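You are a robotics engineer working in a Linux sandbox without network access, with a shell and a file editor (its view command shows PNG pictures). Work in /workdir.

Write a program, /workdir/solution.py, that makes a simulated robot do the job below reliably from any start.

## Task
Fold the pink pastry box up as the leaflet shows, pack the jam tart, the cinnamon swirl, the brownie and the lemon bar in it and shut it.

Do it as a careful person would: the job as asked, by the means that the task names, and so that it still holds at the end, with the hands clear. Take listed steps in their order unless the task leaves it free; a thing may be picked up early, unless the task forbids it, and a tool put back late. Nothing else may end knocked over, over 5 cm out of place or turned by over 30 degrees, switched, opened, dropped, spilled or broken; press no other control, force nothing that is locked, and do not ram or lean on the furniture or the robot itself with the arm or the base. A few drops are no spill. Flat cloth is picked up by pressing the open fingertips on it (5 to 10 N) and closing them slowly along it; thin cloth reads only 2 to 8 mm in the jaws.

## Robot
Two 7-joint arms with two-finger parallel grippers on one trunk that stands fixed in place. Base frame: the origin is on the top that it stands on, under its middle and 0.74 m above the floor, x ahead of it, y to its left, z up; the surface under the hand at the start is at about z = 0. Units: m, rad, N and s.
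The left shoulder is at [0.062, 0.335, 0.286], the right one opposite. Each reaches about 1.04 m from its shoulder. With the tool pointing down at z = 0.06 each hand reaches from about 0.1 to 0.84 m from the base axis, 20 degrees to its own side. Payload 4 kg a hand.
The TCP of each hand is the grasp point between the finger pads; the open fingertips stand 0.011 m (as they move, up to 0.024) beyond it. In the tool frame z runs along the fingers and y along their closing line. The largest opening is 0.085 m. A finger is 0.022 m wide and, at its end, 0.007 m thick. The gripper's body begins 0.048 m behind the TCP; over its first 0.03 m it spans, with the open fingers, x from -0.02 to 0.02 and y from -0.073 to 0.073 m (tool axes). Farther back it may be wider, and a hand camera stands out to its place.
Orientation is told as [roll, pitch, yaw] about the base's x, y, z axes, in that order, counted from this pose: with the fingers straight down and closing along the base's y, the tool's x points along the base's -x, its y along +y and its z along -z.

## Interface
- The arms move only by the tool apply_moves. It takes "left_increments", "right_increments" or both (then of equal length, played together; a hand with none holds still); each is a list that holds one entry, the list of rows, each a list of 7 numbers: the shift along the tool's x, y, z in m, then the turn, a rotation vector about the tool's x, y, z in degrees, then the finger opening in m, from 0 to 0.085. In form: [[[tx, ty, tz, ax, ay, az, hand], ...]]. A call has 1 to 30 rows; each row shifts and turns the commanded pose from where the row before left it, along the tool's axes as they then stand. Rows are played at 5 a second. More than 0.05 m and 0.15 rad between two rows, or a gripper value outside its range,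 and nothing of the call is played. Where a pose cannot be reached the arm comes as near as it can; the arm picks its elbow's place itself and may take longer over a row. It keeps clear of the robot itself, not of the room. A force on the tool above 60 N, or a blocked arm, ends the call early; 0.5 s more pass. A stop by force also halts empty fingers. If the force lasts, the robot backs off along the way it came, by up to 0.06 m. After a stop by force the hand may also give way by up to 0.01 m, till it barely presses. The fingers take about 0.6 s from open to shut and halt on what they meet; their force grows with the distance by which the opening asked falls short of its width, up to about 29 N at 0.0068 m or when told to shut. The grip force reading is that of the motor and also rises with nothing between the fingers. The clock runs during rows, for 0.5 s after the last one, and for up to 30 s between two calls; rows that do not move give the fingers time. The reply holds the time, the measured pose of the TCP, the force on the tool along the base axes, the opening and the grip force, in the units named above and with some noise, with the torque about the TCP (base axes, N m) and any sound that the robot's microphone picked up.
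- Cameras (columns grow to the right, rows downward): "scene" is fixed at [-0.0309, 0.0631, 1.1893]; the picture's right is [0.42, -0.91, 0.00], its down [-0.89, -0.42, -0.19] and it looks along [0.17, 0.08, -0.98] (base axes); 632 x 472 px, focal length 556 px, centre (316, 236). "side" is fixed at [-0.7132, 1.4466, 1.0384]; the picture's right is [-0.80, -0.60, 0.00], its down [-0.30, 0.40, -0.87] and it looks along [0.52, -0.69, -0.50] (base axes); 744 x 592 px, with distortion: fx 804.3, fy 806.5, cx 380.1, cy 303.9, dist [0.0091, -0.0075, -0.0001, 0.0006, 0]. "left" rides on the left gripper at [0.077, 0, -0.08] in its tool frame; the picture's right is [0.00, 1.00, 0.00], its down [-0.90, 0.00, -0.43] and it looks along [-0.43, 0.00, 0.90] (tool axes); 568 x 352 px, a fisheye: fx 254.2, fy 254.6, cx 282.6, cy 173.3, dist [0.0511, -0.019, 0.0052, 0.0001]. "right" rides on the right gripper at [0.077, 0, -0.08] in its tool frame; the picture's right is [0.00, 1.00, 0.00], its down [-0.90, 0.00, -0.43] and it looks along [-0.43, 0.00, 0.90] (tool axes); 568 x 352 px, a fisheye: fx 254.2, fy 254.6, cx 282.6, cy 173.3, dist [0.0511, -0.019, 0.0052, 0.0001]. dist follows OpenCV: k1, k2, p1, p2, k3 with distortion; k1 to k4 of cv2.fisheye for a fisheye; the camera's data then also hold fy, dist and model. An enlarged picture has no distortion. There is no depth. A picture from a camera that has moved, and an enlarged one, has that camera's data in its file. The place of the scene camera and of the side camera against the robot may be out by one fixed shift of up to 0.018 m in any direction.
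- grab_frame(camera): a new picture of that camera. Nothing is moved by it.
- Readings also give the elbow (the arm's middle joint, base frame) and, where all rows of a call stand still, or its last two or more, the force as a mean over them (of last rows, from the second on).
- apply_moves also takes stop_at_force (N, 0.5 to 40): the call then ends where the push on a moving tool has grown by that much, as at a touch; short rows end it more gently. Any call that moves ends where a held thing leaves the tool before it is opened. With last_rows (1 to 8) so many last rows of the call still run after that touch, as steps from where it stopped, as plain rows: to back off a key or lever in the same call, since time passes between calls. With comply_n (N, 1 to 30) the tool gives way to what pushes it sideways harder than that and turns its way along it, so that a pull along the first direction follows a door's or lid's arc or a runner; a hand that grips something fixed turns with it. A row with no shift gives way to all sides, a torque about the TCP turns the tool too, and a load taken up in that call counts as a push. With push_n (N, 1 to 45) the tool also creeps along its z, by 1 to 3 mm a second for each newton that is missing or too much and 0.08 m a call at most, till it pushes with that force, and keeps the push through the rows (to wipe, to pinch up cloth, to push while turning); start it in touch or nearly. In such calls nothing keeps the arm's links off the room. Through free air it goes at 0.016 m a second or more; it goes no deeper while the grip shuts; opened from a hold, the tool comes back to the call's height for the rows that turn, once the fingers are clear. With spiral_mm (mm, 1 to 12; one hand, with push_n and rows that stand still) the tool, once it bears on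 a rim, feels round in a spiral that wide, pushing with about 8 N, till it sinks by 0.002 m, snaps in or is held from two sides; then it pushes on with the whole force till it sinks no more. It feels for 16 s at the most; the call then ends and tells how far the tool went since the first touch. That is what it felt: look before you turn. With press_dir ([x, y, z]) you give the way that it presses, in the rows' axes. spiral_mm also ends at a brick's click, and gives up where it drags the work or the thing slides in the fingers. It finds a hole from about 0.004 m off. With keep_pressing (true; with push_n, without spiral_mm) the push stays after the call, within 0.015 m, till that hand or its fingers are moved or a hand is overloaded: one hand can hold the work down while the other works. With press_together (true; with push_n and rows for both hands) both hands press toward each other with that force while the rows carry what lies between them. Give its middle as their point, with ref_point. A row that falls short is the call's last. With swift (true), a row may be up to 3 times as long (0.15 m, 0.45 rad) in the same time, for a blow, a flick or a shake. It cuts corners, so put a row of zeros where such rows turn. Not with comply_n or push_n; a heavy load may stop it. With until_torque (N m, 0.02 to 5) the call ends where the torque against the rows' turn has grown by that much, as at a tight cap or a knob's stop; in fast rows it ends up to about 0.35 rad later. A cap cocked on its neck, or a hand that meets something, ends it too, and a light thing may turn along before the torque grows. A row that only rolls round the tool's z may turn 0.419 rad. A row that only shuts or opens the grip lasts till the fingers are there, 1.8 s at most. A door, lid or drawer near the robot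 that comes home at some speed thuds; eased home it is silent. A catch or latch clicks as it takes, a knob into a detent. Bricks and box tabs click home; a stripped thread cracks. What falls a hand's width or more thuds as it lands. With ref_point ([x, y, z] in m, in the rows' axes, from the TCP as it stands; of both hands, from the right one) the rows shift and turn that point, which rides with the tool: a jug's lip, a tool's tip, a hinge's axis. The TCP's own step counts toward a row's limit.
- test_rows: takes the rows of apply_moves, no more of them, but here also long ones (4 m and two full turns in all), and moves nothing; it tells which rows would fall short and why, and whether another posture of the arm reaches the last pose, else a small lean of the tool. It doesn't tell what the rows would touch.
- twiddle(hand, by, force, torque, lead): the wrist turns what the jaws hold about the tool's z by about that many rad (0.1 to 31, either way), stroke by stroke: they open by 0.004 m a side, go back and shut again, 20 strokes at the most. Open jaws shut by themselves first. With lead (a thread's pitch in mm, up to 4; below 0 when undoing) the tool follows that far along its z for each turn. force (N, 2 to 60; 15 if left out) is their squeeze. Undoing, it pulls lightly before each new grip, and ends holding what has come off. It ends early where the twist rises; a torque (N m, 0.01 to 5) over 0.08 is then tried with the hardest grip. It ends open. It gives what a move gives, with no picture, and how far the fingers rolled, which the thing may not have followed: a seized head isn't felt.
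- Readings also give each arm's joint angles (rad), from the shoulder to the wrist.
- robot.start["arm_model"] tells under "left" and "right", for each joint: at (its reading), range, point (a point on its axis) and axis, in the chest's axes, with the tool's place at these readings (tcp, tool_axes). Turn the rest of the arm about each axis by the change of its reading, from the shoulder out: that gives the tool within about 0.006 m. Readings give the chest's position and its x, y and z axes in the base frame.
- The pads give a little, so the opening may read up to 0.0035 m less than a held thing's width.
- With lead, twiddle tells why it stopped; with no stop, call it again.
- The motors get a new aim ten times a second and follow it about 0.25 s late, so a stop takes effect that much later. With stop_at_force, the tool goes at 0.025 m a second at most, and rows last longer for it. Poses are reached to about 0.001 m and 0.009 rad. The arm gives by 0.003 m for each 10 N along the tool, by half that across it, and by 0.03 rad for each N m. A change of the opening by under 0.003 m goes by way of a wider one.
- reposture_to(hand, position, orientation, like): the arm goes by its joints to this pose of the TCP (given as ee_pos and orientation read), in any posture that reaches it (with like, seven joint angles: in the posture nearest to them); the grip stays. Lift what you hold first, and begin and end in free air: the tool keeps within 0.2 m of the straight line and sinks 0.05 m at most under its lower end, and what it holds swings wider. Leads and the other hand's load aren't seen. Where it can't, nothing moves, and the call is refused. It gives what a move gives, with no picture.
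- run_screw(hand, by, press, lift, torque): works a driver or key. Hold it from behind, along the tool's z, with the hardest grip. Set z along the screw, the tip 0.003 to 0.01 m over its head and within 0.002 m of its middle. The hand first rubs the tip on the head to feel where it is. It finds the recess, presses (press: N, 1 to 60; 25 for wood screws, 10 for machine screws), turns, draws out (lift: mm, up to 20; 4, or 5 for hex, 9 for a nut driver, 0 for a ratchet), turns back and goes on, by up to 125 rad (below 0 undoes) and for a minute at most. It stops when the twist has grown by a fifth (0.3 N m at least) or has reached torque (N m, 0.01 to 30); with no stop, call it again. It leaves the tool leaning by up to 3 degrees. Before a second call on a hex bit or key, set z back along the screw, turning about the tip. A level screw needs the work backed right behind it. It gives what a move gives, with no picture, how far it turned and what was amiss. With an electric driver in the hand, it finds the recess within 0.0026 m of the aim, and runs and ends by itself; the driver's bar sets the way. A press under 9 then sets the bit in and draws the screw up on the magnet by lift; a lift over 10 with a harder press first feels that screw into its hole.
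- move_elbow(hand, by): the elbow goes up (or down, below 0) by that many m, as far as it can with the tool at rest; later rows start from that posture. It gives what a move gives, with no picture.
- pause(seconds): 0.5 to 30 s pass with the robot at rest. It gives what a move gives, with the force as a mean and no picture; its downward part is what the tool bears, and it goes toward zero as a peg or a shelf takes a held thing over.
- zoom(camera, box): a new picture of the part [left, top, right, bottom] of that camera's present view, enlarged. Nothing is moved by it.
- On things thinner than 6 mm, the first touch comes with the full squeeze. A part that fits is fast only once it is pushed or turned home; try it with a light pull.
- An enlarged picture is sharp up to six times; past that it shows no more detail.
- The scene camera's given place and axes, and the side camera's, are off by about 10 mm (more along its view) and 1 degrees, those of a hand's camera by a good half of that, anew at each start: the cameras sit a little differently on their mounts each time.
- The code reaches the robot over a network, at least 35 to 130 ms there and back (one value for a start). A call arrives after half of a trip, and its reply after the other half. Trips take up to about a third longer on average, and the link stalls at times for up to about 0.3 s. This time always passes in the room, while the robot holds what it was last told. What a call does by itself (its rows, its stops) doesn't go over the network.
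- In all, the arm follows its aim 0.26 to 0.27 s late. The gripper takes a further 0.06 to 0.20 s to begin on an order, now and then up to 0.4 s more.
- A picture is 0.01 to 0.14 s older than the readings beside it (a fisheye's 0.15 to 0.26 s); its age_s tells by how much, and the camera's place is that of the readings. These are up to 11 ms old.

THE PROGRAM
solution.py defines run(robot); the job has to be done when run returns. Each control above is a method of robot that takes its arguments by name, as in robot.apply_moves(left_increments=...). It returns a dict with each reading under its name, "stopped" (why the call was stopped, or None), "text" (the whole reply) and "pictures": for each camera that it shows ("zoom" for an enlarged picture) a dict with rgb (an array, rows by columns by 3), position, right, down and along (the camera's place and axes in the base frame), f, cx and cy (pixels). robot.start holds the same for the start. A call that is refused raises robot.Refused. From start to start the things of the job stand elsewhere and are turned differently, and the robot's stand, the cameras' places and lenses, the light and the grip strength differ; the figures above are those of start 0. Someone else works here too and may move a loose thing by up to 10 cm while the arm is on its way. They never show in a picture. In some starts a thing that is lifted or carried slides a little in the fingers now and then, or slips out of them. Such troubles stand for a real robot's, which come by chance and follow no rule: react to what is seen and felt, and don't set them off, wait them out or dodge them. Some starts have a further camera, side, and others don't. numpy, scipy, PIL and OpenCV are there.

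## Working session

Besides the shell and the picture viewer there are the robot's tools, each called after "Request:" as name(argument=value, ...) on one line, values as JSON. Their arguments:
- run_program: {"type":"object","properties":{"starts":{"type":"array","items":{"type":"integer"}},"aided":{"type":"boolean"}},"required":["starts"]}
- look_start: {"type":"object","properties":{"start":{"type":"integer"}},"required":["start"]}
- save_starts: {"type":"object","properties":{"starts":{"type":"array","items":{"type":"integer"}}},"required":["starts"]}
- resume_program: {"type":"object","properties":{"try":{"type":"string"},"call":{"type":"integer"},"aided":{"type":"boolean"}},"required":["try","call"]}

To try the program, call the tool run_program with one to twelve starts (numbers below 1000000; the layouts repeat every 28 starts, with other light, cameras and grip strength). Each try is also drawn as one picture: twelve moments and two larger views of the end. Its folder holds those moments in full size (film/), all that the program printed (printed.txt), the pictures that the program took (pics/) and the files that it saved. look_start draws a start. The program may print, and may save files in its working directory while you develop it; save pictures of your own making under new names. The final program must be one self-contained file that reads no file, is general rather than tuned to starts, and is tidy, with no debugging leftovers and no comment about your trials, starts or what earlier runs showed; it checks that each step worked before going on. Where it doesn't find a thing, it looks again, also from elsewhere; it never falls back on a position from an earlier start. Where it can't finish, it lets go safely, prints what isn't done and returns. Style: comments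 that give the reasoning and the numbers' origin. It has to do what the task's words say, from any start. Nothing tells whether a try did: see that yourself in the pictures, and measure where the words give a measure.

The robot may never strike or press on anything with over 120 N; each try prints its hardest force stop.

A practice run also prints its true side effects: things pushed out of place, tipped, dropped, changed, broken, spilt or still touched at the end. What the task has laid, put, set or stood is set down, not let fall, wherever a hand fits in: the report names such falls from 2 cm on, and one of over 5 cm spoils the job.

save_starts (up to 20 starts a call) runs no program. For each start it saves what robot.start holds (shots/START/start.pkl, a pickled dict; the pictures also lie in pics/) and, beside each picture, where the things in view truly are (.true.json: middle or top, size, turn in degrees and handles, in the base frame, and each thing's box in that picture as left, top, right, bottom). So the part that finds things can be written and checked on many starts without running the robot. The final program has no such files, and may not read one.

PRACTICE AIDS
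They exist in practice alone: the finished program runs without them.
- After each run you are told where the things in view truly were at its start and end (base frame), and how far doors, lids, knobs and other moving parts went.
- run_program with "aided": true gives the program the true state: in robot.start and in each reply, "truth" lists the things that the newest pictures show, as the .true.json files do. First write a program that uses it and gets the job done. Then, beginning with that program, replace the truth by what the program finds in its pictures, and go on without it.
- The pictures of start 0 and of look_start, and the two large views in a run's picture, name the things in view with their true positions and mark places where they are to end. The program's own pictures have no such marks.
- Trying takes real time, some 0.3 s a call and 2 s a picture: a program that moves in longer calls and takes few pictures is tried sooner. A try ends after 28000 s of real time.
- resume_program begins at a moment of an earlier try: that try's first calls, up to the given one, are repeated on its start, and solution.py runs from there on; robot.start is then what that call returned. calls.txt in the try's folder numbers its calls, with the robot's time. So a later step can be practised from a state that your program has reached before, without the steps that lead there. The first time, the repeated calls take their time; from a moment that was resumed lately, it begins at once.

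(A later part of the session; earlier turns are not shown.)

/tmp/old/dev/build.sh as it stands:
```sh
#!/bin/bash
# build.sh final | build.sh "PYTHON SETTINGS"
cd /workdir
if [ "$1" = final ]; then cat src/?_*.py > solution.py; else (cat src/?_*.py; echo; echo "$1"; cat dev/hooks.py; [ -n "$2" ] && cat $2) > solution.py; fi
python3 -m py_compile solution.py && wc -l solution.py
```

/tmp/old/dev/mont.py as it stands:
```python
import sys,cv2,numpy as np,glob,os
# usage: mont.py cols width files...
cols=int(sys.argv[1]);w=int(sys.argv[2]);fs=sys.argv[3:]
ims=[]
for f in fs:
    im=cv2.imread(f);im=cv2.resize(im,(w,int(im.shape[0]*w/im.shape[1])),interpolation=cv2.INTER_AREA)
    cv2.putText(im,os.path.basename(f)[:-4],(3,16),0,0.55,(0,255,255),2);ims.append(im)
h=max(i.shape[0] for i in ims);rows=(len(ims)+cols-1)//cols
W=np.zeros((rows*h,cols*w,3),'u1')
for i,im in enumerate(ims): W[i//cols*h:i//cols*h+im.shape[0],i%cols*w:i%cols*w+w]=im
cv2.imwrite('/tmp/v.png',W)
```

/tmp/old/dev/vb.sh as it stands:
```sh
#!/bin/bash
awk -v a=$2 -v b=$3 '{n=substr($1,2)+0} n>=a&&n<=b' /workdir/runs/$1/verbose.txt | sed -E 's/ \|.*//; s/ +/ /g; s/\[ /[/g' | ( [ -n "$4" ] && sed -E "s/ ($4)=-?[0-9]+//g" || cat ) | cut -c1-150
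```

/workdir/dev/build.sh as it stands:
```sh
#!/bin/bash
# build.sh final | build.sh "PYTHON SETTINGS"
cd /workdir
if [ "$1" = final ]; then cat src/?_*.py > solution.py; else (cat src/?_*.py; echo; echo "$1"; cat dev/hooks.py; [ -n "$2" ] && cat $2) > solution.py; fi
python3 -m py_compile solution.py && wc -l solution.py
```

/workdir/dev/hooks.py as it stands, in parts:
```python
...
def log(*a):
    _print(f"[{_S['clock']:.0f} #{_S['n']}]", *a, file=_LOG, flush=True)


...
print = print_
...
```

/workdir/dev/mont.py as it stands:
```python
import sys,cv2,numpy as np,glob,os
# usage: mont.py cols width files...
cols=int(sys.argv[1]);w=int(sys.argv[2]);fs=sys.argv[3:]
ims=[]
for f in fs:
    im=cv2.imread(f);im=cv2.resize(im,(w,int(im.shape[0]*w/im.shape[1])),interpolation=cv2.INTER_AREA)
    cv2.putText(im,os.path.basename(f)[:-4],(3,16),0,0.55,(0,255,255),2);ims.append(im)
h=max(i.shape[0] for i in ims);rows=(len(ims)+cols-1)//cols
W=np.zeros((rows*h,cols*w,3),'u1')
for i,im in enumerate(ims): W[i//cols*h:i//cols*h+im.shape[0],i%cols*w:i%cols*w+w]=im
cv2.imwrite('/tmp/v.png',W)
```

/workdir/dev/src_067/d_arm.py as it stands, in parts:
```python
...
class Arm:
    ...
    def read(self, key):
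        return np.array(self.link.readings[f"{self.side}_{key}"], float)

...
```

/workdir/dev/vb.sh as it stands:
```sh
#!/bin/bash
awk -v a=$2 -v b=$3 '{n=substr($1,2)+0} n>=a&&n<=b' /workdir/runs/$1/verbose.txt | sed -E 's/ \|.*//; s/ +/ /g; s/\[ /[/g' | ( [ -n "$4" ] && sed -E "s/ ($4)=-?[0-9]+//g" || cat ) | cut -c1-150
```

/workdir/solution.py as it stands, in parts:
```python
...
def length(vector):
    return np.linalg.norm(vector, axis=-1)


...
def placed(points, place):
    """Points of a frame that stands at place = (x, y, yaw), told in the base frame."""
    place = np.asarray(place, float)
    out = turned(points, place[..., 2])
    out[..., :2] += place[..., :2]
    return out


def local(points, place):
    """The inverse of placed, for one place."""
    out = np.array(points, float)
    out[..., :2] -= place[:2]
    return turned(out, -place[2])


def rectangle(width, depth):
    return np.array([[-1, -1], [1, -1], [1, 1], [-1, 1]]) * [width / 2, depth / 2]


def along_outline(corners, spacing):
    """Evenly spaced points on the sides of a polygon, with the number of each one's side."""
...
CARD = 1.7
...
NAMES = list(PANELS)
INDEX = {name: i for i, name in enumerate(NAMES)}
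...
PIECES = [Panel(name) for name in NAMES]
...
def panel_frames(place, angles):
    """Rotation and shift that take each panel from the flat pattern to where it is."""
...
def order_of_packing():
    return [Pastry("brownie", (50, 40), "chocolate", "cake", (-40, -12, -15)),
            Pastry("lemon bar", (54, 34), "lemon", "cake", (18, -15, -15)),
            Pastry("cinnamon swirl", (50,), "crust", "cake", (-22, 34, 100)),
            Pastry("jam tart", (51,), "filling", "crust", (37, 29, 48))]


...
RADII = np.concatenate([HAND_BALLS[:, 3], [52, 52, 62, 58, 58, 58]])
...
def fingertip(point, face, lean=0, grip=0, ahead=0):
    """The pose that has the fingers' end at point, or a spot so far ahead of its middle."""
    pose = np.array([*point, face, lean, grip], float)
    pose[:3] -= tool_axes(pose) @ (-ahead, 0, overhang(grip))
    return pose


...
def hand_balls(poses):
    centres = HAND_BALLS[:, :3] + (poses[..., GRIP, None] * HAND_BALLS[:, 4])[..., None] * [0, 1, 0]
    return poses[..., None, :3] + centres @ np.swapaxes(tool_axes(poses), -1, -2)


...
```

Request:
run_program(starts=[307,289], aided=true)

```text
start 307: the program ran to its end; ended at 1218 s after 577 calls; force stops 0; side effects: none; picture: runs/068_start307/film.png
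truly, at the start (base frame, m): pink pastry box middle [0.17, 0.166, 0.001], turned -131.0 degrees; jam tart middle [0.098, -0.208, 0.017], turned 82.0 degrees; pink pastry box inside top [0.171, 0.165, 0.002], turned -131.0 degrees; cinnamon swirl middle [0.106, -0.125, 0.017], turned 122.0 degrees; brownie middle [0.006, -0.193, 0.017], turned 90.0 degrees; lemon bar middle [0.015, -0.111, 0.017], turned 2.0 degrees; pink pastry box lid flap middle [0.375, -0.012, 0.001], turned to 0.0 degrees (shut 90.0, open 0.0); pink pastry box lid middle [0.31, 0.045, 0.001], turned to 0.0 degrees (shut 90.0, open 0.0); pink pastry box right lid wing middle [0.248, -0.032, 0.001], turned to 0.0 degrees (shut 90.0, open 0.0); pink pastry box left lid wing middle [0.377, 0.117, 0.001], turned to 0.0 degrees (shut 90.0, open 0.0); pink pastry box back wall middle [0.241, 0.104, 0.001], turned to -0.0 degrees (shut 90.0, open 0.0); pink pastry box right back ear middle [0.17, 0.023, 0.001], turned to 0.0 degrees (shut 90.0, open 0.0); pink pastry box left back ear middle [0.311, 0.186, 0.001], turned to 0.0 degrees (shut 90.0, open 0.0); pink pastry box right side middle [0.099, 0.084, 0.001], turned to -0.0 degrees (shut 90.0, open 0.0); pink pastry box left side middle [0.241, 0.247, 0.001], turned to -0.0 degrees (shut 90.0, open 0.0); serving slate middle [0.057, -0.16, 0.004], turned 82.0 degrees
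truly, at the end (base frame, m): pink pastry box middle [0.471, -0.012, 0.001], turned 173.0 degrees; jam tart middle [0.428, -0.034, 0.011], turned -76.0 degrees; pink pastry box inside top [0.471, -0.013, 0.002], turned 173.0 degrees; cinnamon swirl middle [0.489, -0.045, 0.011], turned -144.0 degrees; brownie middle [0.512, -0.002, 0.011], turned -21.0 degrees; lemon bar middle [0.456, 0.007, 0.011], turned -22.0 degrees; pink pastry box wall top middle [0.479, 0.053, 0.055], turned to 89.3 degrees (shut 90.0, open 0.0); pink pastry box lid flap middle [0.478, 0.047, 0.031], turned to 87.3 degrees (shut 90.0, open 0.0); pink pastry box front wall middle [0.479, 0.055, 0.028], turned to 89.5 degrees (shut 90.0, open 0.0); pink pastry box inner wall middle [0.478, 0.05, 0.028], turned to 89.9 degrees (shut 90.0, open 0.0); pink pastry box right front ear middle [0.427, 0.059, 0.028], turned to 89.6 degrees (shut 90.0, open 0.0); pink pastry box left front ear middle [0.53, 0.047, 0.028], turned to 89.6 degrees (shut 90.0, open 0.0); pink pastry box lid middle [0.471, -0.017, 0.055], turned to 92.5 degrees (shut 90.0, open 0.0); pink pastry box right lid wing middle [0.394, -0.005, 0.034], turned to 90.5 degrees (shut 90.0, open 0.0); pink pastry box right side middle [0.391, -0.003, 0.028], turned to 89.7 degrees (shut 90.0, open 0.0); pink pastry box left lid wing middle [0.548, -0.023, 0.034], turned to 90.2 degrees (shut 90.0, open 0.0)
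truly, parts that move: pink pastry box lid flap turns from 90 (shut) to 0 (open) degrees: 0 at the start, -2.4 to 117.7 on the way, 87.3 at the end; pink pastry box lid turns from 90 (shut) to 0 (open) degrees: 0 at the start, -0.7 to 92.6 on the way, 92.5 at the end; pink pastry box right lid wing turns from 90 (shut) to 0 (open) degrees: 0 at the start, 0 to 152.9 on the way, 90.5 at the end; pink pastry box left lid wing turns from 90 (shut) to 0 (open) degrees: 0 at the start, 0 to 153 on the way, 90.2 at the end; pink pastry box back wall turns from 90 (shut) to 0 (open) degrees: -0 at the start, -0.3 to 90.5 on the way, 87.8 at the end; pink pastry box right back ear turns from 90 (shut) to 0 (open) degrees: 0 at the start, -13.4 to 156.1 on the way, 89.8 at the end; pink pastry box left back ear turns from 90 (shut) to 0 (open) degrees: 0 at the start, -11.1 to 151.6 on the way, 89.7 at the end; pink pastry box right side turns from 90 (shut) to 0 (open) degrees: -0 at the start, -0 to 144.3 on the way, 89.7 at the end

start 289: the program ran to its end; ended at 1409 s after 629 calls; force stops 0; side effects: none; picture: runs/068_start289/film.png
truly, at the start (base frame, m): pink pastry box middle [0.163, 0.117, 0.001], turned -107.0 degrees; jam tart middle [0.219, -0.152, 0.017], turned 82.0 degrees; pink pastry box inside top [0.164, 0.117, 0.002], turned -107.0 degrees; cinnamon swirl middle [0.227, -0.068, 0.019], turned 122.0 degrees; brownie middle [0.127, -0.137, 0.018], turned 90.0 degrees; lemon bar middle [0.136, -0.055, 0.019], turned 2.0 degrees; pink pastry box lid middle [0.34, 0.063, 0.001], turned to 0.0 degrees (shut 90.0, open 0.0); pink pastry box lid flap middle [0.422, 0.038, 0.001], turned to -0.0 degrees (shut 90.0, open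 0.0); pink pastry box left lid wing middle [0.372, 0.156, 0.001], turned to 0.0 degrees (shut 90.0, open 0.0); pink pastry box back wall middle [0.253, 0.09, 0.001], turned to 0.0 degrees (shut 90.0, open 0.0); pink pastry box right lid wing middle [0.314, -0.032, 0.001], turned to -0.0 degrees (shut 90.0, open 0.0); pink pastry box left back ear middle [0.284, 0.193, 0.001], turned to 0.0 degrees (shut 90.0, open 0.0); pink pastry box right back ear middle [0.221, -0.013, 0.001], turned to 0.0 degrees (shut 90.0, open 0.0); pink pastry box left side middle [0.195, 0.221, 0.001], turned to -0.0 degrees (shut 90.0, open 0.0); pink pastry box right side middle [0.131, 0.014, 0.001], turned to -0.1 degrees (shut 90.0, open 0.0); serving slate middle [0.178, -0.104, 0.005], turned 82.0 degrees
truly, at the end (base frame, m): pink pastry box middle [0.389, 0.067, 0.001], turned -176.0 degrees; jam tart middle [0.35, 0.029, 0.011], turned 134.0 degrees; pink pastry box inside top [0.389, 0.066, 0.002], turned -176.0 degrees; cinnamon swirl middle [0.412, 0.036, 0.011], turned -136.0 degrees; brownie middle [0.43, 0.082, 0.011], turned -10.0 degrees; lemon bar middle [0.367, 0.082, 0.011], turned -10.0 degrees; pink pastry box wall top middle [0.384, 0.132, 0.055], turned to 89.9 degrees (shut 90.0, open 0.0); pink pastry box front wall middle [0.383, 0.134, 0.028], turned to 89.5 degrees (shut 90.0, open 0.0); pink pastry box inner wall middle [0.384, 0.129, 0.028], turned to 89.3 degrees (shut 90.0, open 0.0); pink pastry box lid flap middle [0.384, 0.125, 0.026], turned to 85.3 degrees (shut 90.0, open 0.0); pink pastry box right front ear middle [0.332, 0.127, 0.028], turned to 89.6 degrees (shut 90.0, open 0.0); pink pastry box lid middle [0.389, 0.061, 0.052], turned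 to 94.6 degrees (shut 90.0, open 0.0); pink pastry box right lid wing middle [0.312, 0.058, 0.031], turned to 91.6 degrees (shut 90.0, open 0.0); pink pastry box right side middle [0.308, 0.06, 0.028], turned to 89.8 degrees (shut 90.0, open 0.0); pink pastry box right back ear middle [0.341, -0.001, 0.028], turned to 90.8 degrees (shut 90.0, open 0.0); pink pastry box left lid wing middle [0.466, 0.07, 0.031], turned to 91.7 degrees (shut 90.0, open 0.0)
truly, parts that move: pink pastry box lid turns from 90 (shut) to 0 (open) degrees: 0 at the start, -0.9 to 94.6 on the way, 94.6 at the end; pink pastry box lid flap turns from 90 (shut) to 0 (open) degrees: -0 at the start, -2.1 to 123.7 on the way, 85.3 at the end; pink pastry box left lid wing turns from 90 (shut) to 0 (open) degrees: 0 at the start, 0 to 155.2 on the way, 91.7 at the end; pink pastry box back wall turns from 90 (shut) to 0 (open) degrees: 0 at the start, -0.6 to 90.5 on the way, 88 at the end; pink pastry box right lid wing turns from 90 (shut) to 0 (open) degrees: -0 at the start, -0.2 to 155 on the way, 91.6 at the end; pink pastry box left back ear turns from 90 (shut) to 0 (open) degrees: 0 at the start, -21.8 to 153.7 on the way, 90.2 at the end; pink pastry box right back ear turns from 90 (shut) to 0 (open) degrees: 0 at the start, -11.8 to 159.2 on the way, 90.8 at the end; pink pastry box left side turns from 90 (shut) to 0 (open) degrees: -0 at the start, -0 to 147 on the way, 89.8 at the end
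```

```bash
cd /workdir; grep -n -A14 "== raise the front" runs/068_start307/log.txt | cut -c1-170; n=$(grep "== raise the front" runs/068_start307/log.txt | sed -E 's/.*#([0-9]+)\].*/\1/'); m=$(grep "== fold in the back" runs/068_start307/log.txt | sed -E 's/.*#([0-9]+)\].*/\1/'); dev/vb.sh 068_start307 $((n+12)) $((m-12)) "Rs|Ls|Rbe|Lbe"; sed -n '172,237p' runs/067_start307/calls.txt | awk '{printf "%s:%s%s ", $1,$2,substr($4,1,1)}'
```

```text
38:[349 #151] == raise the front wall real 421
39-[349 #151] choose front wall l [270.   0.] hold [  0.  60. 270.  12.] [ 339.9  -64.3 -156.3] -> stay (0.0s)
40-[360 #155]   look lr err [ 0.5  0.1 -0.5]  | 
41-[366 #160]   look lr err [ 0.3  0.8 -0.4]  | 
42-[430 #182]   INSPECT l err [ 0.9  0.4 -0.2] | Rs=85 Ls=84 Rfe=86 Lfe=85 F=50 T=54 I=5 | Rs-7
43-[430 #182] == lock the inner wall real 520
44-[430 #182] choose front wall l [0. 0.] hold [ -3.5  58.5 315.   12. ] [ 342.3  -64.8 -156.2] -> stay (0.0s)
45-[436 #186]   look lr err [ 0.8 -0.3 -0.1]  | 
46-[443 #191]   look lr err [ 0.9  0.3 -0.2]  | 
47-[464 #205]    TXT heard: click, click
48-[493 #222]   INSPECT l err [ 1.2 -0.6  0. ] |  | 
49-[493 #222] == fold in the back ears real 596
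50-[493 #222] choose left back ear r [90.  0.] hold [ 50.  10. 180.  12.] [ 341.7  -63.9 -156. ] -> stay (0.2s)
51-[511 #228]   look rl err [ 0.6 -1.3  0.1]  | 
52-[518 #233]   look rl err [-0.1 -2.   0.1]  | 
#163 372 sink l [-1. -197. 3.3] F [-0.1 -0.1 -0.9] g 0.0/23 
#164 373 touch_dow l [-1.2 -196.7 -0.1] F [-0. -0.8 -0.5] g 0.0/24 STOP
#165 375 lift_edge l [1.2 -190.1 0.2] F [0.3 0.2 -0.3] g 0.0/19 STOP
#166 376 perform l [1.1 -190. 0.2] F [-0.1 -4.8 1.1] g 0.0/19 
#167 378 lift_edge l [1. -188. 14.7] F [1.1 -5. 0.6] g 0.0/19 Rfe=86 Lfe=85 F=4 T=4 I=4 
#168 381 lift_edge l [1.5 -180.7 32.6] F [-0.2 -4.8 1.2] g 0.0/19 Rfe=86 Lfe=85 F=3 T=14 I=14 
#169 384 lift_edge l [1. -166.7 46.3] F [-0.6 -3.5 2.9] g 0.0/19 Rfe=86 Lfe=85 T=38 I=17 
#170 386 move l [-1. -194.2 45.7] F [0.4 1. -0.2] g 0.0/23 Rfe=86 Lfe=85 T=13 I=2 
#171 387 move l [1. -198.1 4.2] F [-0.4 -0.4 -0.4] g 0.0/24 
#172 395 move l [1.6 -69.3 61.1] F [1. -0.4 2.3] g 0.0/19 Lfe=86 F=56 I=16 
#173 396 move l [1.3 -68.8 56.8] F [1. -2.2 9.8] g 0.0/19 Rfe=94 F=55 T=96 I=16 
#174 405 fold l [1.1 -68.3 56.8] F [0.7 -2.1 10.2] g 0.0/19 Rfe=100 Lfe=96 F=55 T=96 I=16 
#175 414 move l [1.6 -98.7 34.8] F [-0.3 -0.2 -1.1] g 0.0/19 Rfe=87 Lfe=86 F=68 T=56 I=5 
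#176 416 move l [2.2 -78.4 38.1] F [0.3 -2.2 0. ] g 0.0/19 Rfe=94 Lfe=95 T=55 I=5 
#177 424 fold l [2.1 -78.6 38. ] F [-0. -0.3 0.6] g 0.0/19 Rfe=94 Lfe=95 T=54 I=5 
#178 426 move l [1.3 -145.1 38.8] F [-0.8 0.2 0.2] g 0.0/23 Rfe=86 Lfe=85 F=51 T=54 I=5 
#179 427 rise l [2.4 -145.2 133.8] F [-0.7 0.1 0.5] g 0.0/24 
#180 429 rise r [1.7 52.9 127.6] F [0.3 0.3 0.6] g 0.0/20 Rfe=86 Lfe=85 F=50 T=54 I=5 
#181 430 travel l [9.7 -130.8 163.4] F [0.3 0.1 0.1] g 0.0/23 
#183 433 travel r [1.1 55.2 133.2] F [0.1 -0.2 -0.1] g 0.0/21 
#184 436 travel l [0.1 -164.7 139.3] F [0.1 -0.2 -0.4] g 60.4/0 
#187 438 sink r [1.1 53.1 71.7] F [-0.2 0.5 0.3] g 0.0/20 
#188 441 sink r [0.8 56.4 9.8] F [0.5 -0.7 -0.5] g 0.0/21 
#189 443 pin r [0.6 56.5 3.5] F [4.1 1.3 15.1] g 0.0/19 
#193 445 sink l [1.5 -164.4 79.1] F [0.6 0.9 0.8] g 60.4/0 
#194 446 sink l [0.3 -165.6 65.1] F [1. 0.7 -0.5] g 60.4/0 
#195 448 move l [0.2 -121.9 76.8] F [0.1 0.5 0.8] g 60.4/0 Rfe=86 Lfe=85 F=56 T=56 I=5 
#196 450 move l [-0.6 -85.3 77. ] F [0.2 -0.1 0.3] g 60.4/0 Rfe=88 Lfe=87 F=74 T=66 I=6 
#197 452 move l [-0.2 -74.8 68.4] F [-0.2 0.8 0.9] g 66.4/1 Rfe=88 F=77 T=77 I=9 
#198 453 move l [0.1 -71.2 54.8] F [-0.3 0. 0.6] g 66.4/1 F=79 I=13 
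#199 455 move l [0.2 -64.9 46.6] F [-0.5 1.2 4.5] g 64.9/2 Lfe=92 F=83 T=80 I=32 
#200 456 move l [0.1 -51.8 43.1] F [-0.4 -1. 1.4] g 36.1/0 F=88 T=86 I=29 
#201 458 move l [0. -51.7 27.5] F [0.9 1. 1.6] g 33.7/2 T=99 I=36 
#202 459 move l [0.2 -54.6 17.8] F [-1. 1.7 2.2] g 27.0/0 T=100 I=50 
#203 460 move l [-0.6 -58.3 17.5] F [0.1 1.8 0.2] g 21.0/1 T=100 I=59 
#204 462 move l [0.2 -65.2 18.9] F [-2.3 -0.6 2.9] g 6.2/6 T=75 I=105 
#205 464 move l [1.2 -65.2 15.4] F [-2.3 0.8 7. ] g 6.2/7 I=92 
#206 466 move l [1.7 -57.9 10. ] F [1.2 -1.2 -0.1] g 20.9/0 
#207 468 move l [1.4 -57. 17.8] F [-1.1 -2.7 -0.7] g 21.3/1 b=2 B=2 
#208 470 move l [0.7 -65. 17.6] F [0.6 0.3 1.1] g 6.8/8 
#209 472 move l [1.2 -64.6 14.8] F [1.9 2.5 1.6] g 6.8/6 
#210 474 move l [1.2 -57.7 12.2] F [0.2 -0.3 -0.4] g 20.4/0 
172:400.9g 173:401.2t 174:402.5a 175:405.9a 176:407.3a 177:409.1a 178:410.3a 179:412.7a 180:415.7a 181:418.6a 182:420.0a 183:421.2a 184:429.5a 185:430.4a 186:438.9p 187:448.3a 188:449.9a 189:458.4p 190:460.0a 191:461.3a 192:462.9a 193:464.3a 194:464.3g 195:467.5a 196:471.0a 197:471.1g 198:471.1g 199:472.8a 200:475.9a 201:477.7a 202:477.8g 203:477.8g 204:478.1t 205:479.5a 206:480.7a 207:483.0a 208:485.0a 209:486.7a 210:487.8a 211:489.4a 212:490.5a 213:491.7a 214:493.2a 215:494.9a 216:496.8a 217:499.1a 218:500.6a 219:502.6a 220:504.6a 221:507.1a 222:508.7a 223:510.6a 224:512.4a 225:514.4a 226:515.9a 227:517.9a 228:519.3a 229:520.6a 230:522.1a 231:523.9a 232:525.4a 233:526.7a 234:528.0a 235:529.6a 236:531.8a 237:531.8g 
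```

```bash
cd /workdir && ls runs/067_start307/pics/*.png | sed 's/.*\///' | tr '\n' ' ' | cut -c300-900; for d in runs/05[4-9]_* runs/06[0148]_*; do [ -f $d/log.txt ] && echo "${d#runs/} $(sed -n '/== raise the front/,/== lock/p' $d/log.txt | grep INSPECT | tail -1 | grep -o -E ' (F|T|I)=-?[0-9]+' | tr -d '\n')"; done | paste - - - - | column -t
```

```text
1_left.png 132_left.png 139_left.png 140_right.png 144_left.png 145_right.png 158_left.png 163_left.png 171_left.png 179_left.png 180_right.png 184_left.png 185_right.png 200_right.png 204_left.png 205_right.png 209_left.png 210_right.png 235_left.png 238_left.png 239_right.png 243_left.png 244_right.png 280_left.png 282_left.png 285_left.png 286_right.png 291_left.png 292_right.png 326_left.png 329_left.png 332_left.png 333_right.png 337_left.png 338_right.png 372_left.png 374_left.png 379_left.png 386_left.png 390_left.png 391_right.png 395_left.png 396_right.png 431_left.png 433_left.png 437bash: column: command not found
```

```bash
cd /workdir && cat > dev/rf_stats.py <<'E'
import glob,re,sys
for d in sorted(glob.glob('runs/05[4-9]_*')+glob.glob('runs/06*')+glob.glob('runs/07*')):
    if len(sys.argv)>1 and not any(a in d for a in sys.argv[1:]): continue
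    try: L=open(d+'/log.txt').read()
    except: continue
    a=re.search(r'#(\d+)\] == raise the front',L);b=re.search(r'#(\d+)\] (== lock|END)',L)
    if not(a and b): continue
    V=[l for l in open(d+'/verbose.txt') if int(a[1])<int(l.split()[0][1:])<=int(b[1])]
    st=(0,0,0);out=[]
    rows=[]
    for l in V:
        h=l.split('|')[0]
        if '=' in h:
            st=tuple(int((re.search(r' %s=(-?\d+)'%k,h) or [0,'999'])[1]) for k in 'FTI')
        nums=[float(x) for x in re.findall(r'-?\d+\.\d*',h)[:6]]
        rows.append((l.split()[2],nums,st))
    le=[i for i,r in enumerate(rows) if r[0]=='lift_edge'];fo=[i for i,r in enumerate(rows) if r[0]=='fold']
    if not le or not fo: continue
    f=lambda s:'/'.join('.' if x==999 else str(x) for x in s)
    i=le[-1];j=fo[0]
    print(d[5:].replace('_start',':'),*[f(rows[k][2]) for k in (i-2,i-1,i,i+1)],'|',f(rows[j-2][2]),f(rows[j][2]),'v%.0f z%.0f F%.0f'%(rows[j][1][1],rows[j][1][2],rows[j][1][5]),'|',f(rows[-1][2]))
E
python3 dev/rf_stats.py; python3 dev/mont.py 3 520 runs/067_start307/pics/{235_left,238_left,239_right,243_left,244_right,280_left}.png
```

```text
054:34 4/4/3 3/14/14 ./31/24 ./9/6 | 63/79/22 61/88/22 v-68 z56 F6 | 51/50/10
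054:37 4/4/4 3/15/14 ./40/18 ./15/4 | ././. ././. v54 z126 F0 | 51/52/6
054:38 3/5/4 3/15/14 ./27/29 ./7/8 | ././. ././. v57 z130 F0 | 51/43/17
054:42 3/4/4 3/14/14 ./30/25 ./10/8 | 55/81/24 54/./23 v-69 z57 F6 | 51/48/11
054:43 3/5/5 3/14/14 ./30/26 ./8/6 | ././. ././. v-194 z124 F1 | 49/54/10
054:55 3/4/4 ./16/15 ./26/31 ./8/11 | 68/65/33 67/74/37 v-66 z55 F8 | 52/41/19
055:44 3/4/4 3/15/15 ./36/20 ./13/6 | 56/87/18 55/94/18 v-71 z56 F8 | 50/51/7
055:45 3/4/3 4/13/13 ./28/26 ./8/7 | 56/82/25 55/88/25 v-69 z57 F8 | 50/50/12
055:46 3/4/4 3/14/14 ./35/20 ./12/4 | 59/85/18 57/94/17 v-71 z56 F7 | 50/52/7
055:48 4/4/4 3/14/14 ./33/21 ./11/5 | 57/85/19 56/93/19 v-70 z57 F8 | 51/53/8
055:49 3/5/4 2/16/15 ./37/18 ./13/4 | 52/53/6 0/0/0 v53 z127 F-0 | 52/53/6
055:50 3/4/4 3/14/14 ./35/19 ./12/4 | 58/88/17 56/94/17 v-70 z56 F8 | 50/54/7
055:51 3/4/4 3/14/14 ./38/18 ./14/5 | 64/85/17 64/./17 v-67 z56 F10 | 51/51/6
055:52 3/5/5 4/14/14 ./38/17 ./13/2 | 69/81/15 68/./17 v-67 z56 F8 | 52/51/6
055:53 3/4/4 2/15/15 ./40/17 ./15/3 | 60/./14 58/96/14 v-69 z56 F11 | 51/54/5
055:54 4/4/4 3/15/15 ./43/16 ./17/3 | ././. ././. v56 z130 F0 | 51/57/4
057:117 3/4/4 3/14/14 ./34/21 ./11/4 | 0/0/0 0/0/0 v-199 z126 F0 | 49/52/8
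057:119 3/4/4 3/15/14 ./38/19 ./14/5 | 54/./16 52/96/16 v-69 z57 F10 | 51/55/7
060:115 3/4/4 3/15/15 ./35/20 ./11/4 | 0/0/0 0/0/0 v56 z128 F-0 | 51/52/7
060:119 3/5/4 4/14/14 ./39/18 ./15/4 | 58/./15 56/95/16 v-67 z57 F8 | 51/53/6
060:145 3/4/4 2/15/15 ./28/28 ./8/8 | 0/0/0 0/0/0 v-196 z126 F1 | 50/48/13
060:149 4/5/4 4/14/14 ./41/19 ./16/6 | ././. ././. v-197 z127 F-0 | 50/53/7
060:152 3/5/5 3/15/14 ./38/17 ./14/3 | ././. ././. v59 z124 F-0 | 51/54/5
060:153 3/4/4 3/15/15 ./35/20 ./11/4 | 49/94/17 49/97/17 v-70 z57 F11 | 50/56/7
060:159 4/5/5 3/15/15 ./40/17 ./16/4 | 52/93/14 50/99/14 v-72 z56 F8 | 50/56/5
060:163 4/5/4 3/15/15 4/41/15 ./17/3 | 0/0/0 0/0/0 v-197 z126 F1 | 51/52/4
061:169 3/4/4 4/14/14 ./38/18 ./13/3 | 78/72/15 77/./13 v-65 z56 F3 | 52/50/6
061:174 3/4/4 3/14/14 ./30/26 ./8/6 | 60/79/23 57/88/24 v-68 z57 F8 | 51/49/11
061:180 3/5/5 3/15/14 ./42/15 ./16/2 | ././. ././. v57 z126 F-0 | 51/56/4
061:188 3/4/4 4/14/14 ./37/18 ./13/4 | 47/94/15 45/101/15 v-71 z57 F8 | 50/58/6
064:206 3/4/4 3/14/14 ./39/18 ./15/5 | 64/84/16 62/92/16 v-69 z56 F7 | 51/51/6
064:234 3/5/4 3/15/15 ./32/24 ./10/6 | 60/84/22 59/./22 v-68 z57 F10 | 51/50/9
064:240 4/4/4 3/15/15 ./39/16 ./14/. | 59/./16 58/94/16 v-66 z57 F12 | 52/51/5
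064:241 3/5/5 4/15/14 ./40/16 ./14/. | 0/0/0 0/0/0 v58 z128 F-1 | 51/55/4
064:242 3/4/4 3/14/14 ./39/18 ./14/5 | 52/92/16 50/98/16 v-71 z57 F10 | 49/56/6
064:245 3/5/5 4/14/14 ./37/18 ./12/3 | 51/54/6 0/0/0 v56 z127 F0 | 51/54/6
064:246 2/5/4 3/15/15 ./37/18 ./12/3 | 52/93/15 49/99/15 v-70 z57 F8 | 51/56/6
064:248 3/5/5 3/15/15 ./41/16 ./16/3 | 60/./14 60/95/14 v-67 z57 F10 | 51/54/4
064:249 3/4/4 3/14/14 ./28/28 ./9/9 | 52/41/18 0/0/0 v58 z124 F1 | 52/41/18
064:250 3/5/4 3/15/15 ./39/18 ./15/4 | 55/./15 52/97/15 v-71 z56 F7 | 51/54/6
064:251 3/4/4 3/15/14 ./37/18 ./13/2 | 59/./15 58/95/15 v-69 z56 F10 | 51/52/5
068:289 3/5/5 4/15/14 ./40/18 ./16/4 | ././. ././. v-198 z125 F0 | 50/53/6
068:307 4/4/4 3/14/14 ./38/17 ./13/2 | 56/./16 55/96/16 v-68 z57 F10 | 50/54/5
```

View /tmp/v.png

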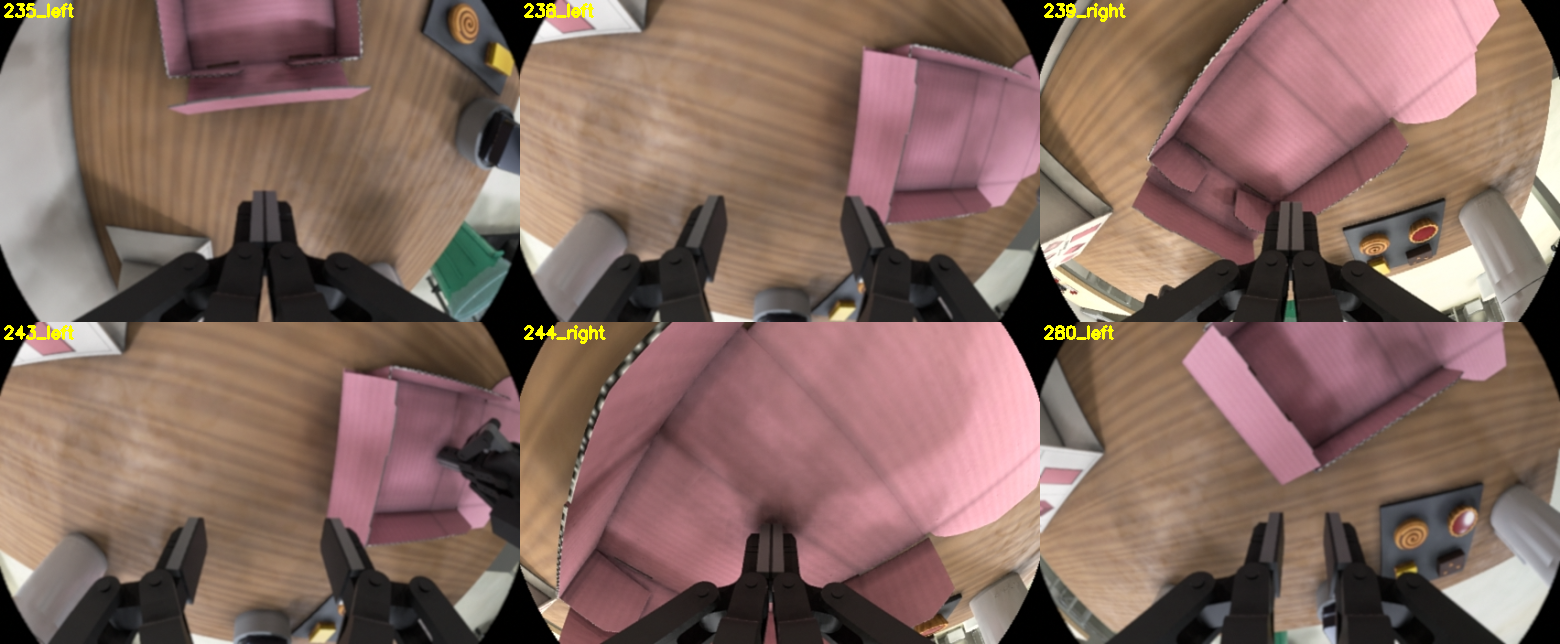

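```bash
cd /workdir && sed -n '/== pack/,$p' runs/068_start289/log.txt | cut -c1-210 | grep -v " leg " | head -40; n=$(grep "== pack" runs/068_start289/log.txt | sed -E 's/.*#([0-9]+)\].*/\1/'); dev/vb.sh 068_start289 $n $((n+32)) "Rs|Ls|Rbe|Lbe|B|Fl|Lw|Rw|L"; ls runs/067_start289/pics/*.png | sed 's/.*\///; s/.png//' | tr '\n' ' ' | cut -c800-1600
```

```text
[1150 #503] == pack the pastries real 1289
[1150 #503] choose take [ 123.  -161.3   39.    90.    -7.    40. ] l [165.  -7.] hold None [ 147.8  122.9 -124.9] -> [ 287.8  122.9 -134.9] (2.4s)
[1159 #506]   look r err [-0.2  0.8  0.1]  | 
[1171 #513]   look r err [ 0.3  0.4 -0.2]  | 
[1171 #513] choose take [ 123.  -161.3   39.    90.    -7.    40. ] l [165.  -7.] hold None [ 288.1  124.5 -135.2] -> stay (0.0s)
[1185 #518]   locate brownie True err [ 2. -1.  0.] true [ 121. -162.   90.] 0.017 0
[1197 #525]   look l err [-0.2 -0.  -0.3]  | 
[1210 #534]   look l err [-0.1 -0.2 -0.3]  | 
[1210 #534]   locate brownie True err [ 0.1 -2.2  3. ] true [310. 164.  30.] 0.011 0
[1210 #534] choose take [131.  -82.   39.8 180.    0.   34. ] l [-15.   0.] hold None [ 288.   125.2 -135.3] -> stay (0.0s)
[1216 #536]   locate lemon bar True err [ 1. -1. -2.] true [131. -80.   2.] 0.017 0
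[1227 #543]   look l err [ 0.6  0.1 -0.1]  | 
[1237 #549]   look l err [ 0.4  0.6 -0.2]  | 
[1237 #549]   locate lemon bar True err [ 0.3 -0.6  0. ] true [261. 123.  30.] 0.011 0
[1237 #549] choose take [223.  -96.   37.6   0.    0.   50. ] l [280.   0.] hold None [ 287.2  125.3 -135.2] -> stay (0.0s)
[1247 #552]   locate cinnamon swirl True err [ 0. -2.  0.] true [222. -94. 122.] 0.017 0
[1261 #559]   look l err [-0.1  1.3 -0.3]  | 
[1270 #565]   look l err [-0.2  1.  -0.3]  | 
[1270 #565]   locate cinnamon swirl True err [ 1.5 -0.5  0. ] true [325. 117. -95.] 0.011 0
[1270 #565] choose take [ 215.  -176.    37.5    0.     0.    51. ] l [228.   0.] hold None [ 287.9  125.4 -135.3] -> stay (0.0s)
[1276 #567]   locate jam tart True err [ 2. -2.  0.] true [ 214. -177.   82.] 0.017 0
[1288 #574]   look l err [ 0.   1.4 -0.3]  | 
[1301 #583]   look l err [-0.1  0.7 -0.3]  | 
[1301 #583]   locate jam tart True err [1.  1.4 0. ] true [282.  71. 174.] 0.011 0
[1301 #583] == get under the lid real 1406
[1301 #583] == shut the lid real 1406
[1301 #583] choose lid r [-90.  12.] hold [ -0.  -77.7  90.   12. ] [ 287.6  124.6 -135.3] -> [ 387.6   64.6 -175.3] (2.7s)
[1322 #589]   look r err [-0.8 -0.1 -0.2]  | 
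[1331 #593]    MOVED jam tart [282.  72.  11.] -> [350.  27.  11.] 134.0 0
[1331 #593]    MOVED cinnamon swirl [324. 117.  11.] -> [411.  35.  11.] -135.0 0
[1331 #593]    MOVED brownie [309. 164.  11.] -> [430.  80.  11.] -10.0 0
[1331 #593]    MOVED lemon bar [261. 123.  11.] -> [366.  80.  11.] -10.0 0
[1334 #596]   look r err [-0.9 -0.7 -0.4]  | 
[1334 #596] choose lid r [-90.  12.] hold [ -0.  -77.7  90.   12. ] [ 388.8   65.7 -175.4] -> stay (0.0s)
[1348 #602]   look rl err [-0.9  0.3 -0.3]  | 
[1354 #607]   look rl err [-1.   0.7 -0.1]  | 
[1405 #627]   INSPECT r err [ 0.6 -0.6  0.1] | B=88 L=95 Lw=92 Fl=85 | 
[1405 #627] PRINT The box is folded, packed and shut.
[1409 #629] END real 1504
[1409 #629] B=88 L=95 Lw=92 Fl=85 {'brownie': ([-42.0, -12.0, 11.0], 0), 'lemon bar': ([21.0, -16.0, 11.0], 0), 'cinnamon swirl': ([-21.0, 33.0, 11.0], 0), 'jam tart': ([42.0, 35.0, 11.0], 0)}
#504 1156 travel l [-362. -63.1 440.5] F [-0.3 0.5 0.2] g 0.0/20 
#505 1159 travel r [-81.3 1.7 133.3] F [0.3 -0.4 0.4] g 30.1/0 
#507 1160 sink r [-82.8 1.6 72. ] F [0.5 -0.6 0.1] g 30.1/0 
#508 1163 sink r [-81.2 0.3 24.4] F [0.8 0.3 -0.9] g 30.1/0 
#509 1164 carry r [-81. 0.4 23.7] F [-0.6 0.1 0.4] g 1.9/18 
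#510 1168 carry r [-80.9 0. 23.4] F [0.4 -0.8 3. ] g 1.9/18 
#511 1170 carry r [-80.8 0.1 24.1] F [-0.8 -0.1 -1.2] g 29.9/0 
#512 1171 rise r [-79.4 -0.4 132.3] F [-0.3 0. 0.2] g 29.9/0 
#514 1175 travel r [402.1 420.4 437.1] F [-0.1 -0.1 0.2] g 29.9/0 
#515 1178 park r [401.7 420.1 437.7] F [0.4 0.1 -1.3] g 29.9/0 
#516 1183 travel l [319.4 88.6 130.5] F [0.3 0.3 -0.8] g 56.4/0 
#517 1185 pick l [319.3 88.9 130.8] F [0.4 -0.1 -0.1] g 56.4/0 
#519 1187 sink l [319.8 89.2 75.3] F [1.2 0.8 0.2] g 56.4/0 
#520 1190 sink l [321.1 86.4 20.6] F [0.7 -0. 0. ] g 56.4/0 
#521 1191 pick l [321.4 86.9 19. ] F [-0.1 -0.8 -0.3] g 39.9/8 
#522 1192 pick l [321.4 86.9 19. ] F [-0.4 0. 0.8] g 39.9/9 
#523 1194 rise l [322.2 86.5 128.7] F [0.6 -0.6 -0.3] g 39.9/9 
#524 1197 travel l [-39. -9.9 130.6] F [0.1 1.1 -0.4] g 39.9/9 
#526 1199 sink l [-40.3 -10.7 72.6] F [-0.3 -0.4 -0.7] g 39.9/9 
#527 1201 sink l [-41.1 -13.9 36.8] F [0.1 1.3 -1.5] g 39.9/9 
#528 1204 set_down l [-40.2 -12.2 12.8] F [1.5 -0.4 0.3] g 39.9/10 STOP
#529 1205 set_down l [-40.5 -12.4 12.8] F [-0.6 -0.1 0.9] g 39.9/10 STOP
#530 1206 set_down l [-40.8 -12.3 12.8] F [-0.9 -0.1 -0.4] g 39.9/9 STOP
#531 1207 set_down l [-41. -12.3 12.8] F [-1.3 0. 1.1] g 39.9/9 STOP
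#532 1208 set_down l [-40.9 -13.2 13.7] F [0.4 0.5 -1.1] g 46.4/0 
#533 1210 rise l [-43.9 -11.7 130.3] F [0.4 -0.1 0.3] g 46.4/0 
#535 1216 travel l [260.9 34.9 128. ] F [0.7 -0.8 0.4] g 49.0/0 
right 501_left 502_right 506_left 507_right 526_right 529_right 536_right 543_right 544_left 548_right 549_left 560_left 562_left 571_left 580_left 582_right 591_right 597_right 603_left 610_left 616_left 618_left 625_left 631_left 637_right 644_right 649_right 650_left 654_right 655_left 676_right 679_right 683_right 685_right 689_right 690_left 694_right 695_left 707_left 710_left 713_right 714_left 718_right 719_left 730_left 732_left 738_left 744_left 746_left 748_left 755_left 759_left 761_left 764_left 767_left 
```

```bash
cd /workdir && python3 dev/mont.py 3 520 runs/067_start289/pics/{562_left,571_left,580_left,610_left,631_left,679_right}.png; for d in runs/05[4-9]_* runs/06[0148]_*; do tail -1 $d/log.txt 2>/dev/null| grep -o "{.*" | python3 -c "
import sys
s=sys.stdin.read()
if s:
    d=eval(s);k=3*('068' in '$d');S={'brownie':(-43+k,-12),'lemon bar':(15+k,-15),'cinnamon swirl':(-25+k,34),'jam tart':(34+k,29)}
    print('${d#runs/}'.replace('_start',':'),*['%d,%d'%(d[n][0][0]-S[n][0],d[n][0][1]-S[n][1]) for n in S],end=' | ')
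"; done
```

```text
054:34 1,1 0,1 1,-3 146,230 | 054:37 -1,1 1,0 3,-3 3,2 | 054:38 -1,-2 1,-2 2,-3 0,-1 | 054:42 -1,-1 -3,0 -3,1 1,1 | 054:43 -2,1 1,1 3,0 4,1 | 054:55 -5,1 0,0 2,-3 3,1 | 055:44 -1,0 0,0 -1,0 -1,-1 | 055:45 1,-3 2,1 0,1 3,1 | 055:46 3,-2 1,-1 1,-2 1,-1 | 055:48 0,0 0,0 0,1 1,2 | 055:49 2,-1 1,-2 -1,0 2,-1 | 055:50 1,-1 0,-2 1,2 3,1 | 055:51 5,-1 1,-2 0,2 1,-1 | 055:52 -1,1 2,-2 0,3 2,1 | 055:53 2,-3 3,-1 1,-1 -2,-1 | 055:54 -1,-3 -1,-1 2,-3 2,-2 | 057:117 1,-2 1,0 -2,-1 -3,-5 | 057:119 -194,81 -327,118 -247,151 -230,125 | 060:115 0,0 -3,2 -1,-1 1,5 | 060:119 -5,2 4,2 2,3 2,1 | 060:145 -1,0 -2,-2 -1,2 -4,-2 | 060:149 0,-2 -3,0 0,2 -2,-2 | 060:152 5,-5 4,-1 0,-2 -1,-1 | 060:153 -2,0 -1,-1 0,-2 1,1 | 060:159 -2,2 2,-2 -1,0 -1,2 | 060:163 3,0 -1,-2 -1,-1 -1,-3 | 061:169 -1,1 -1,0 -3,1 -1,0 | 061:174 2,-1 1,0 1,-2 2,1 | 061:180 -5,0 -6,1 -2,1 1,-2 | 061:188 -4,0 -3,1 0,-4 1,2 | 064:206 3,1 2,0 3,2 2,0 | 064:234 -2,-1 -4,-3 -1,-4 -2,-1 | 064:240 344,275 369,283 411,142 268,141 | 064:241 -4,0 1,0 0,-2 -2,-4 | 064:242 -1,4 -5,2 -2,0 0,2 | 064:245 0,2 -4,2 1,-1 -3,-4 | 064:246 -4,3 0,0 0,1 3,-2 | 064:248 -2,1 -2,0 1,1 1,-1 | 064:249 -2,-1 0,0 2,-2 0,2 | 064:250 -2,0 4,-3 1,1 0,0 | 064:251 -1,-2 -2,1 -1,3 -1,2 | 068:289 -2,0 3,-1 1,-1 5,6 | 068:307 1,-3 -1,-2 0,-3 3,-2 | 
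```

View /tmp/v.png

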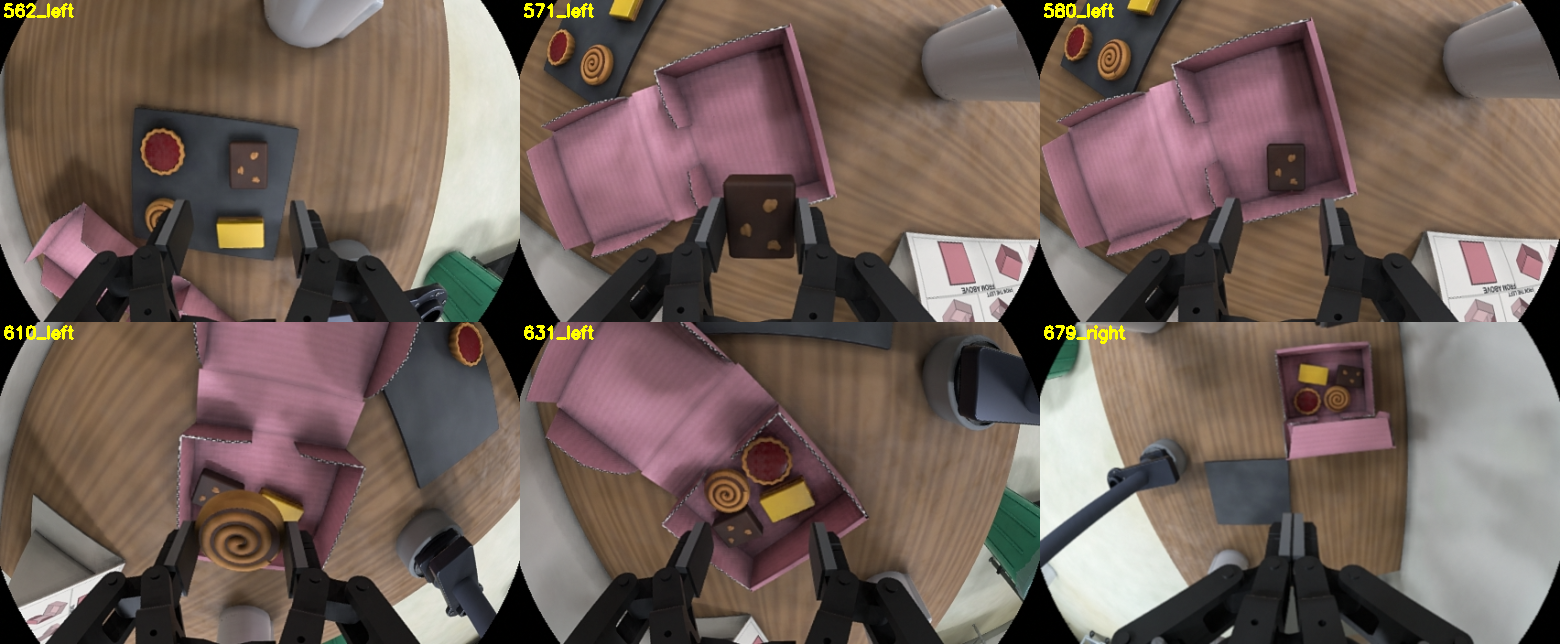

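```bash
cd /workdir && dev/build.sh final >/dev/null && cat > dev/slots.py <<'E'
import sys; sys.path.insert(0,'/workdir')
from solution import *
from scipy.optimize import minimize
np.set_printoptions(precision=1, suppress=True, linewidth=200)
base={"right side":90,"left side":90,"right front ear":90,"left front ear":90,"front wall":90,"wall top":88,"inner wall":91,"right back ear":92,"left back ear":92,"back wall":15,"flap":68,"left wing":92,"right wing":92}
ang=np.zeros(len(NAMES))
for k,v in base.items(): ang[INDEX[k]]=v
spins,shifts=panel_frames((0,0,0),ang)
W=np.vstack([along_outline(p.corners,1.5)[0]@s.T+t for p,s,t in list(zip(PIECES,spins,shifts))[1:10]])
W=W[W[:,2]>50]; W=np.vstack([W-[0,0,d] for d in range(0,45,4)])
P=order_of_packing()
def sd(p,slot,pts):
    q=local(pts,np.array(slot,float))
    if p.round: return length(q)-p.size[0]/2
    d=abs(q)-np.array(p.size)/2
    return length(np.maximum(d,0))+np.minimum(d.max(-1),0)
def margins(S):
    out={}
    for i,(p,s) in enumerate(zip(P,S)):
        o=placed(along_outline(p.outline,1)[0],s)
        out[p.name[:2]+'-wing']=75.2-abs(o[:,0]).max()
        out[p.name[:2]+'-v']=min(61.5-o[:,1].max(),o[:,1].min()+50)
        w=p.size[-1]+6
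        pose=fingertip((*s[:2],CARD+9),s[2],0,w)
        out[p.name[:2]+'-hand']=(length(hand_balls(pose)[:10,None]-W)-RADII[:10,None]).min()
        f=np.vstack([placed(along_outline(rectangle(22,8),1)[0]+(0,k*(w/2+4)),s) for k in (1,-1)])
        for q,t in zip(P[:i],S[:i]):
            out[p.name[:2]+'-'+q.name[:2]]=sd(q,t,o).min()
            out[p.name[:2]+'F-'+q.name[:2]]=sd(q,t,f).min()
    return out
def show(S): print(np.array(S).tolist(),{k:round(v,1) for k,v in margins(np.array(S,float)).items() if v<13})
S0=[p.slot for p in P]; show(S0)
want=lambda k: 11 if 'wing' in k else 6 if k.endswith('-v') else 3.5 if 'hand' in k else 3 if 'F-' in k else 6.5
def cost(x): return sum(np.exp((want(k)-v)/1.5) for k,v in margins(x.reshape(4,3)).items())
r=minimize(cost,np.array(S0).ravel(),method='BFGS',options=dict(eps=0.05,maxiter=60)); show(r.x.reshape(4,3).round()); print(cost(np.array(S0).ravel()),r.fun)
E
python3 dev/slots.py 2>&1 | sed 's/np.float64//g'
```

```text
[[-40.0, -12.0, -15.0], [18.0, -15.0, -15.0], [-22.0, 34.0, 100.0], [37.0, 29.0, 48.0]] {'br-wing': (6.0), 'br-v': (12.3), 'br-hand': (1.5), 'le-v': (11.7), 'le-hand': (1.9), 'le-br': (4.8), 'ci-v': (2.6), 'ci-hand': (2.8), 'ci-br': (4.2), 'ciF-br': (4.1), 'ci-le': (6.6), 'ja-wing': (12.8), 'ja-v': (7.1), 'ja-hand': (0.5), 'ja-le': (5.0), 'jaF-le': (7.0), 'ja-ci': (8.9), 'jaF-ci': (2.2)}
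[[-35.0, -15.0, -18.0], [27.0, -17.0, -24.0], [-19.0, 32.0, 96.0], [38.0, 31.0, 38.0]] {'br-wing': (10.4), 'br-v': (8.4), 'br-hand': (0.6), 'le-v': (6.7), 'le-hand': (1.6), 'le-br': (6.0), 'ci-v': (4.7), 'ci-hand': (4.5), 'ci-br': (4.8), 'ciF-br': (5.6), 'ci-le': (11.2), 'ja-wing': (11.9), 'ja-v': (5.2), 'ja-hand': (3.1), 'ja-le': (5.9), 'jaF-le': (4.7), 'ja-ci': (6.7), 'jaF-ci': (8.3)}
67.80608514653716 25.407532139751147
```

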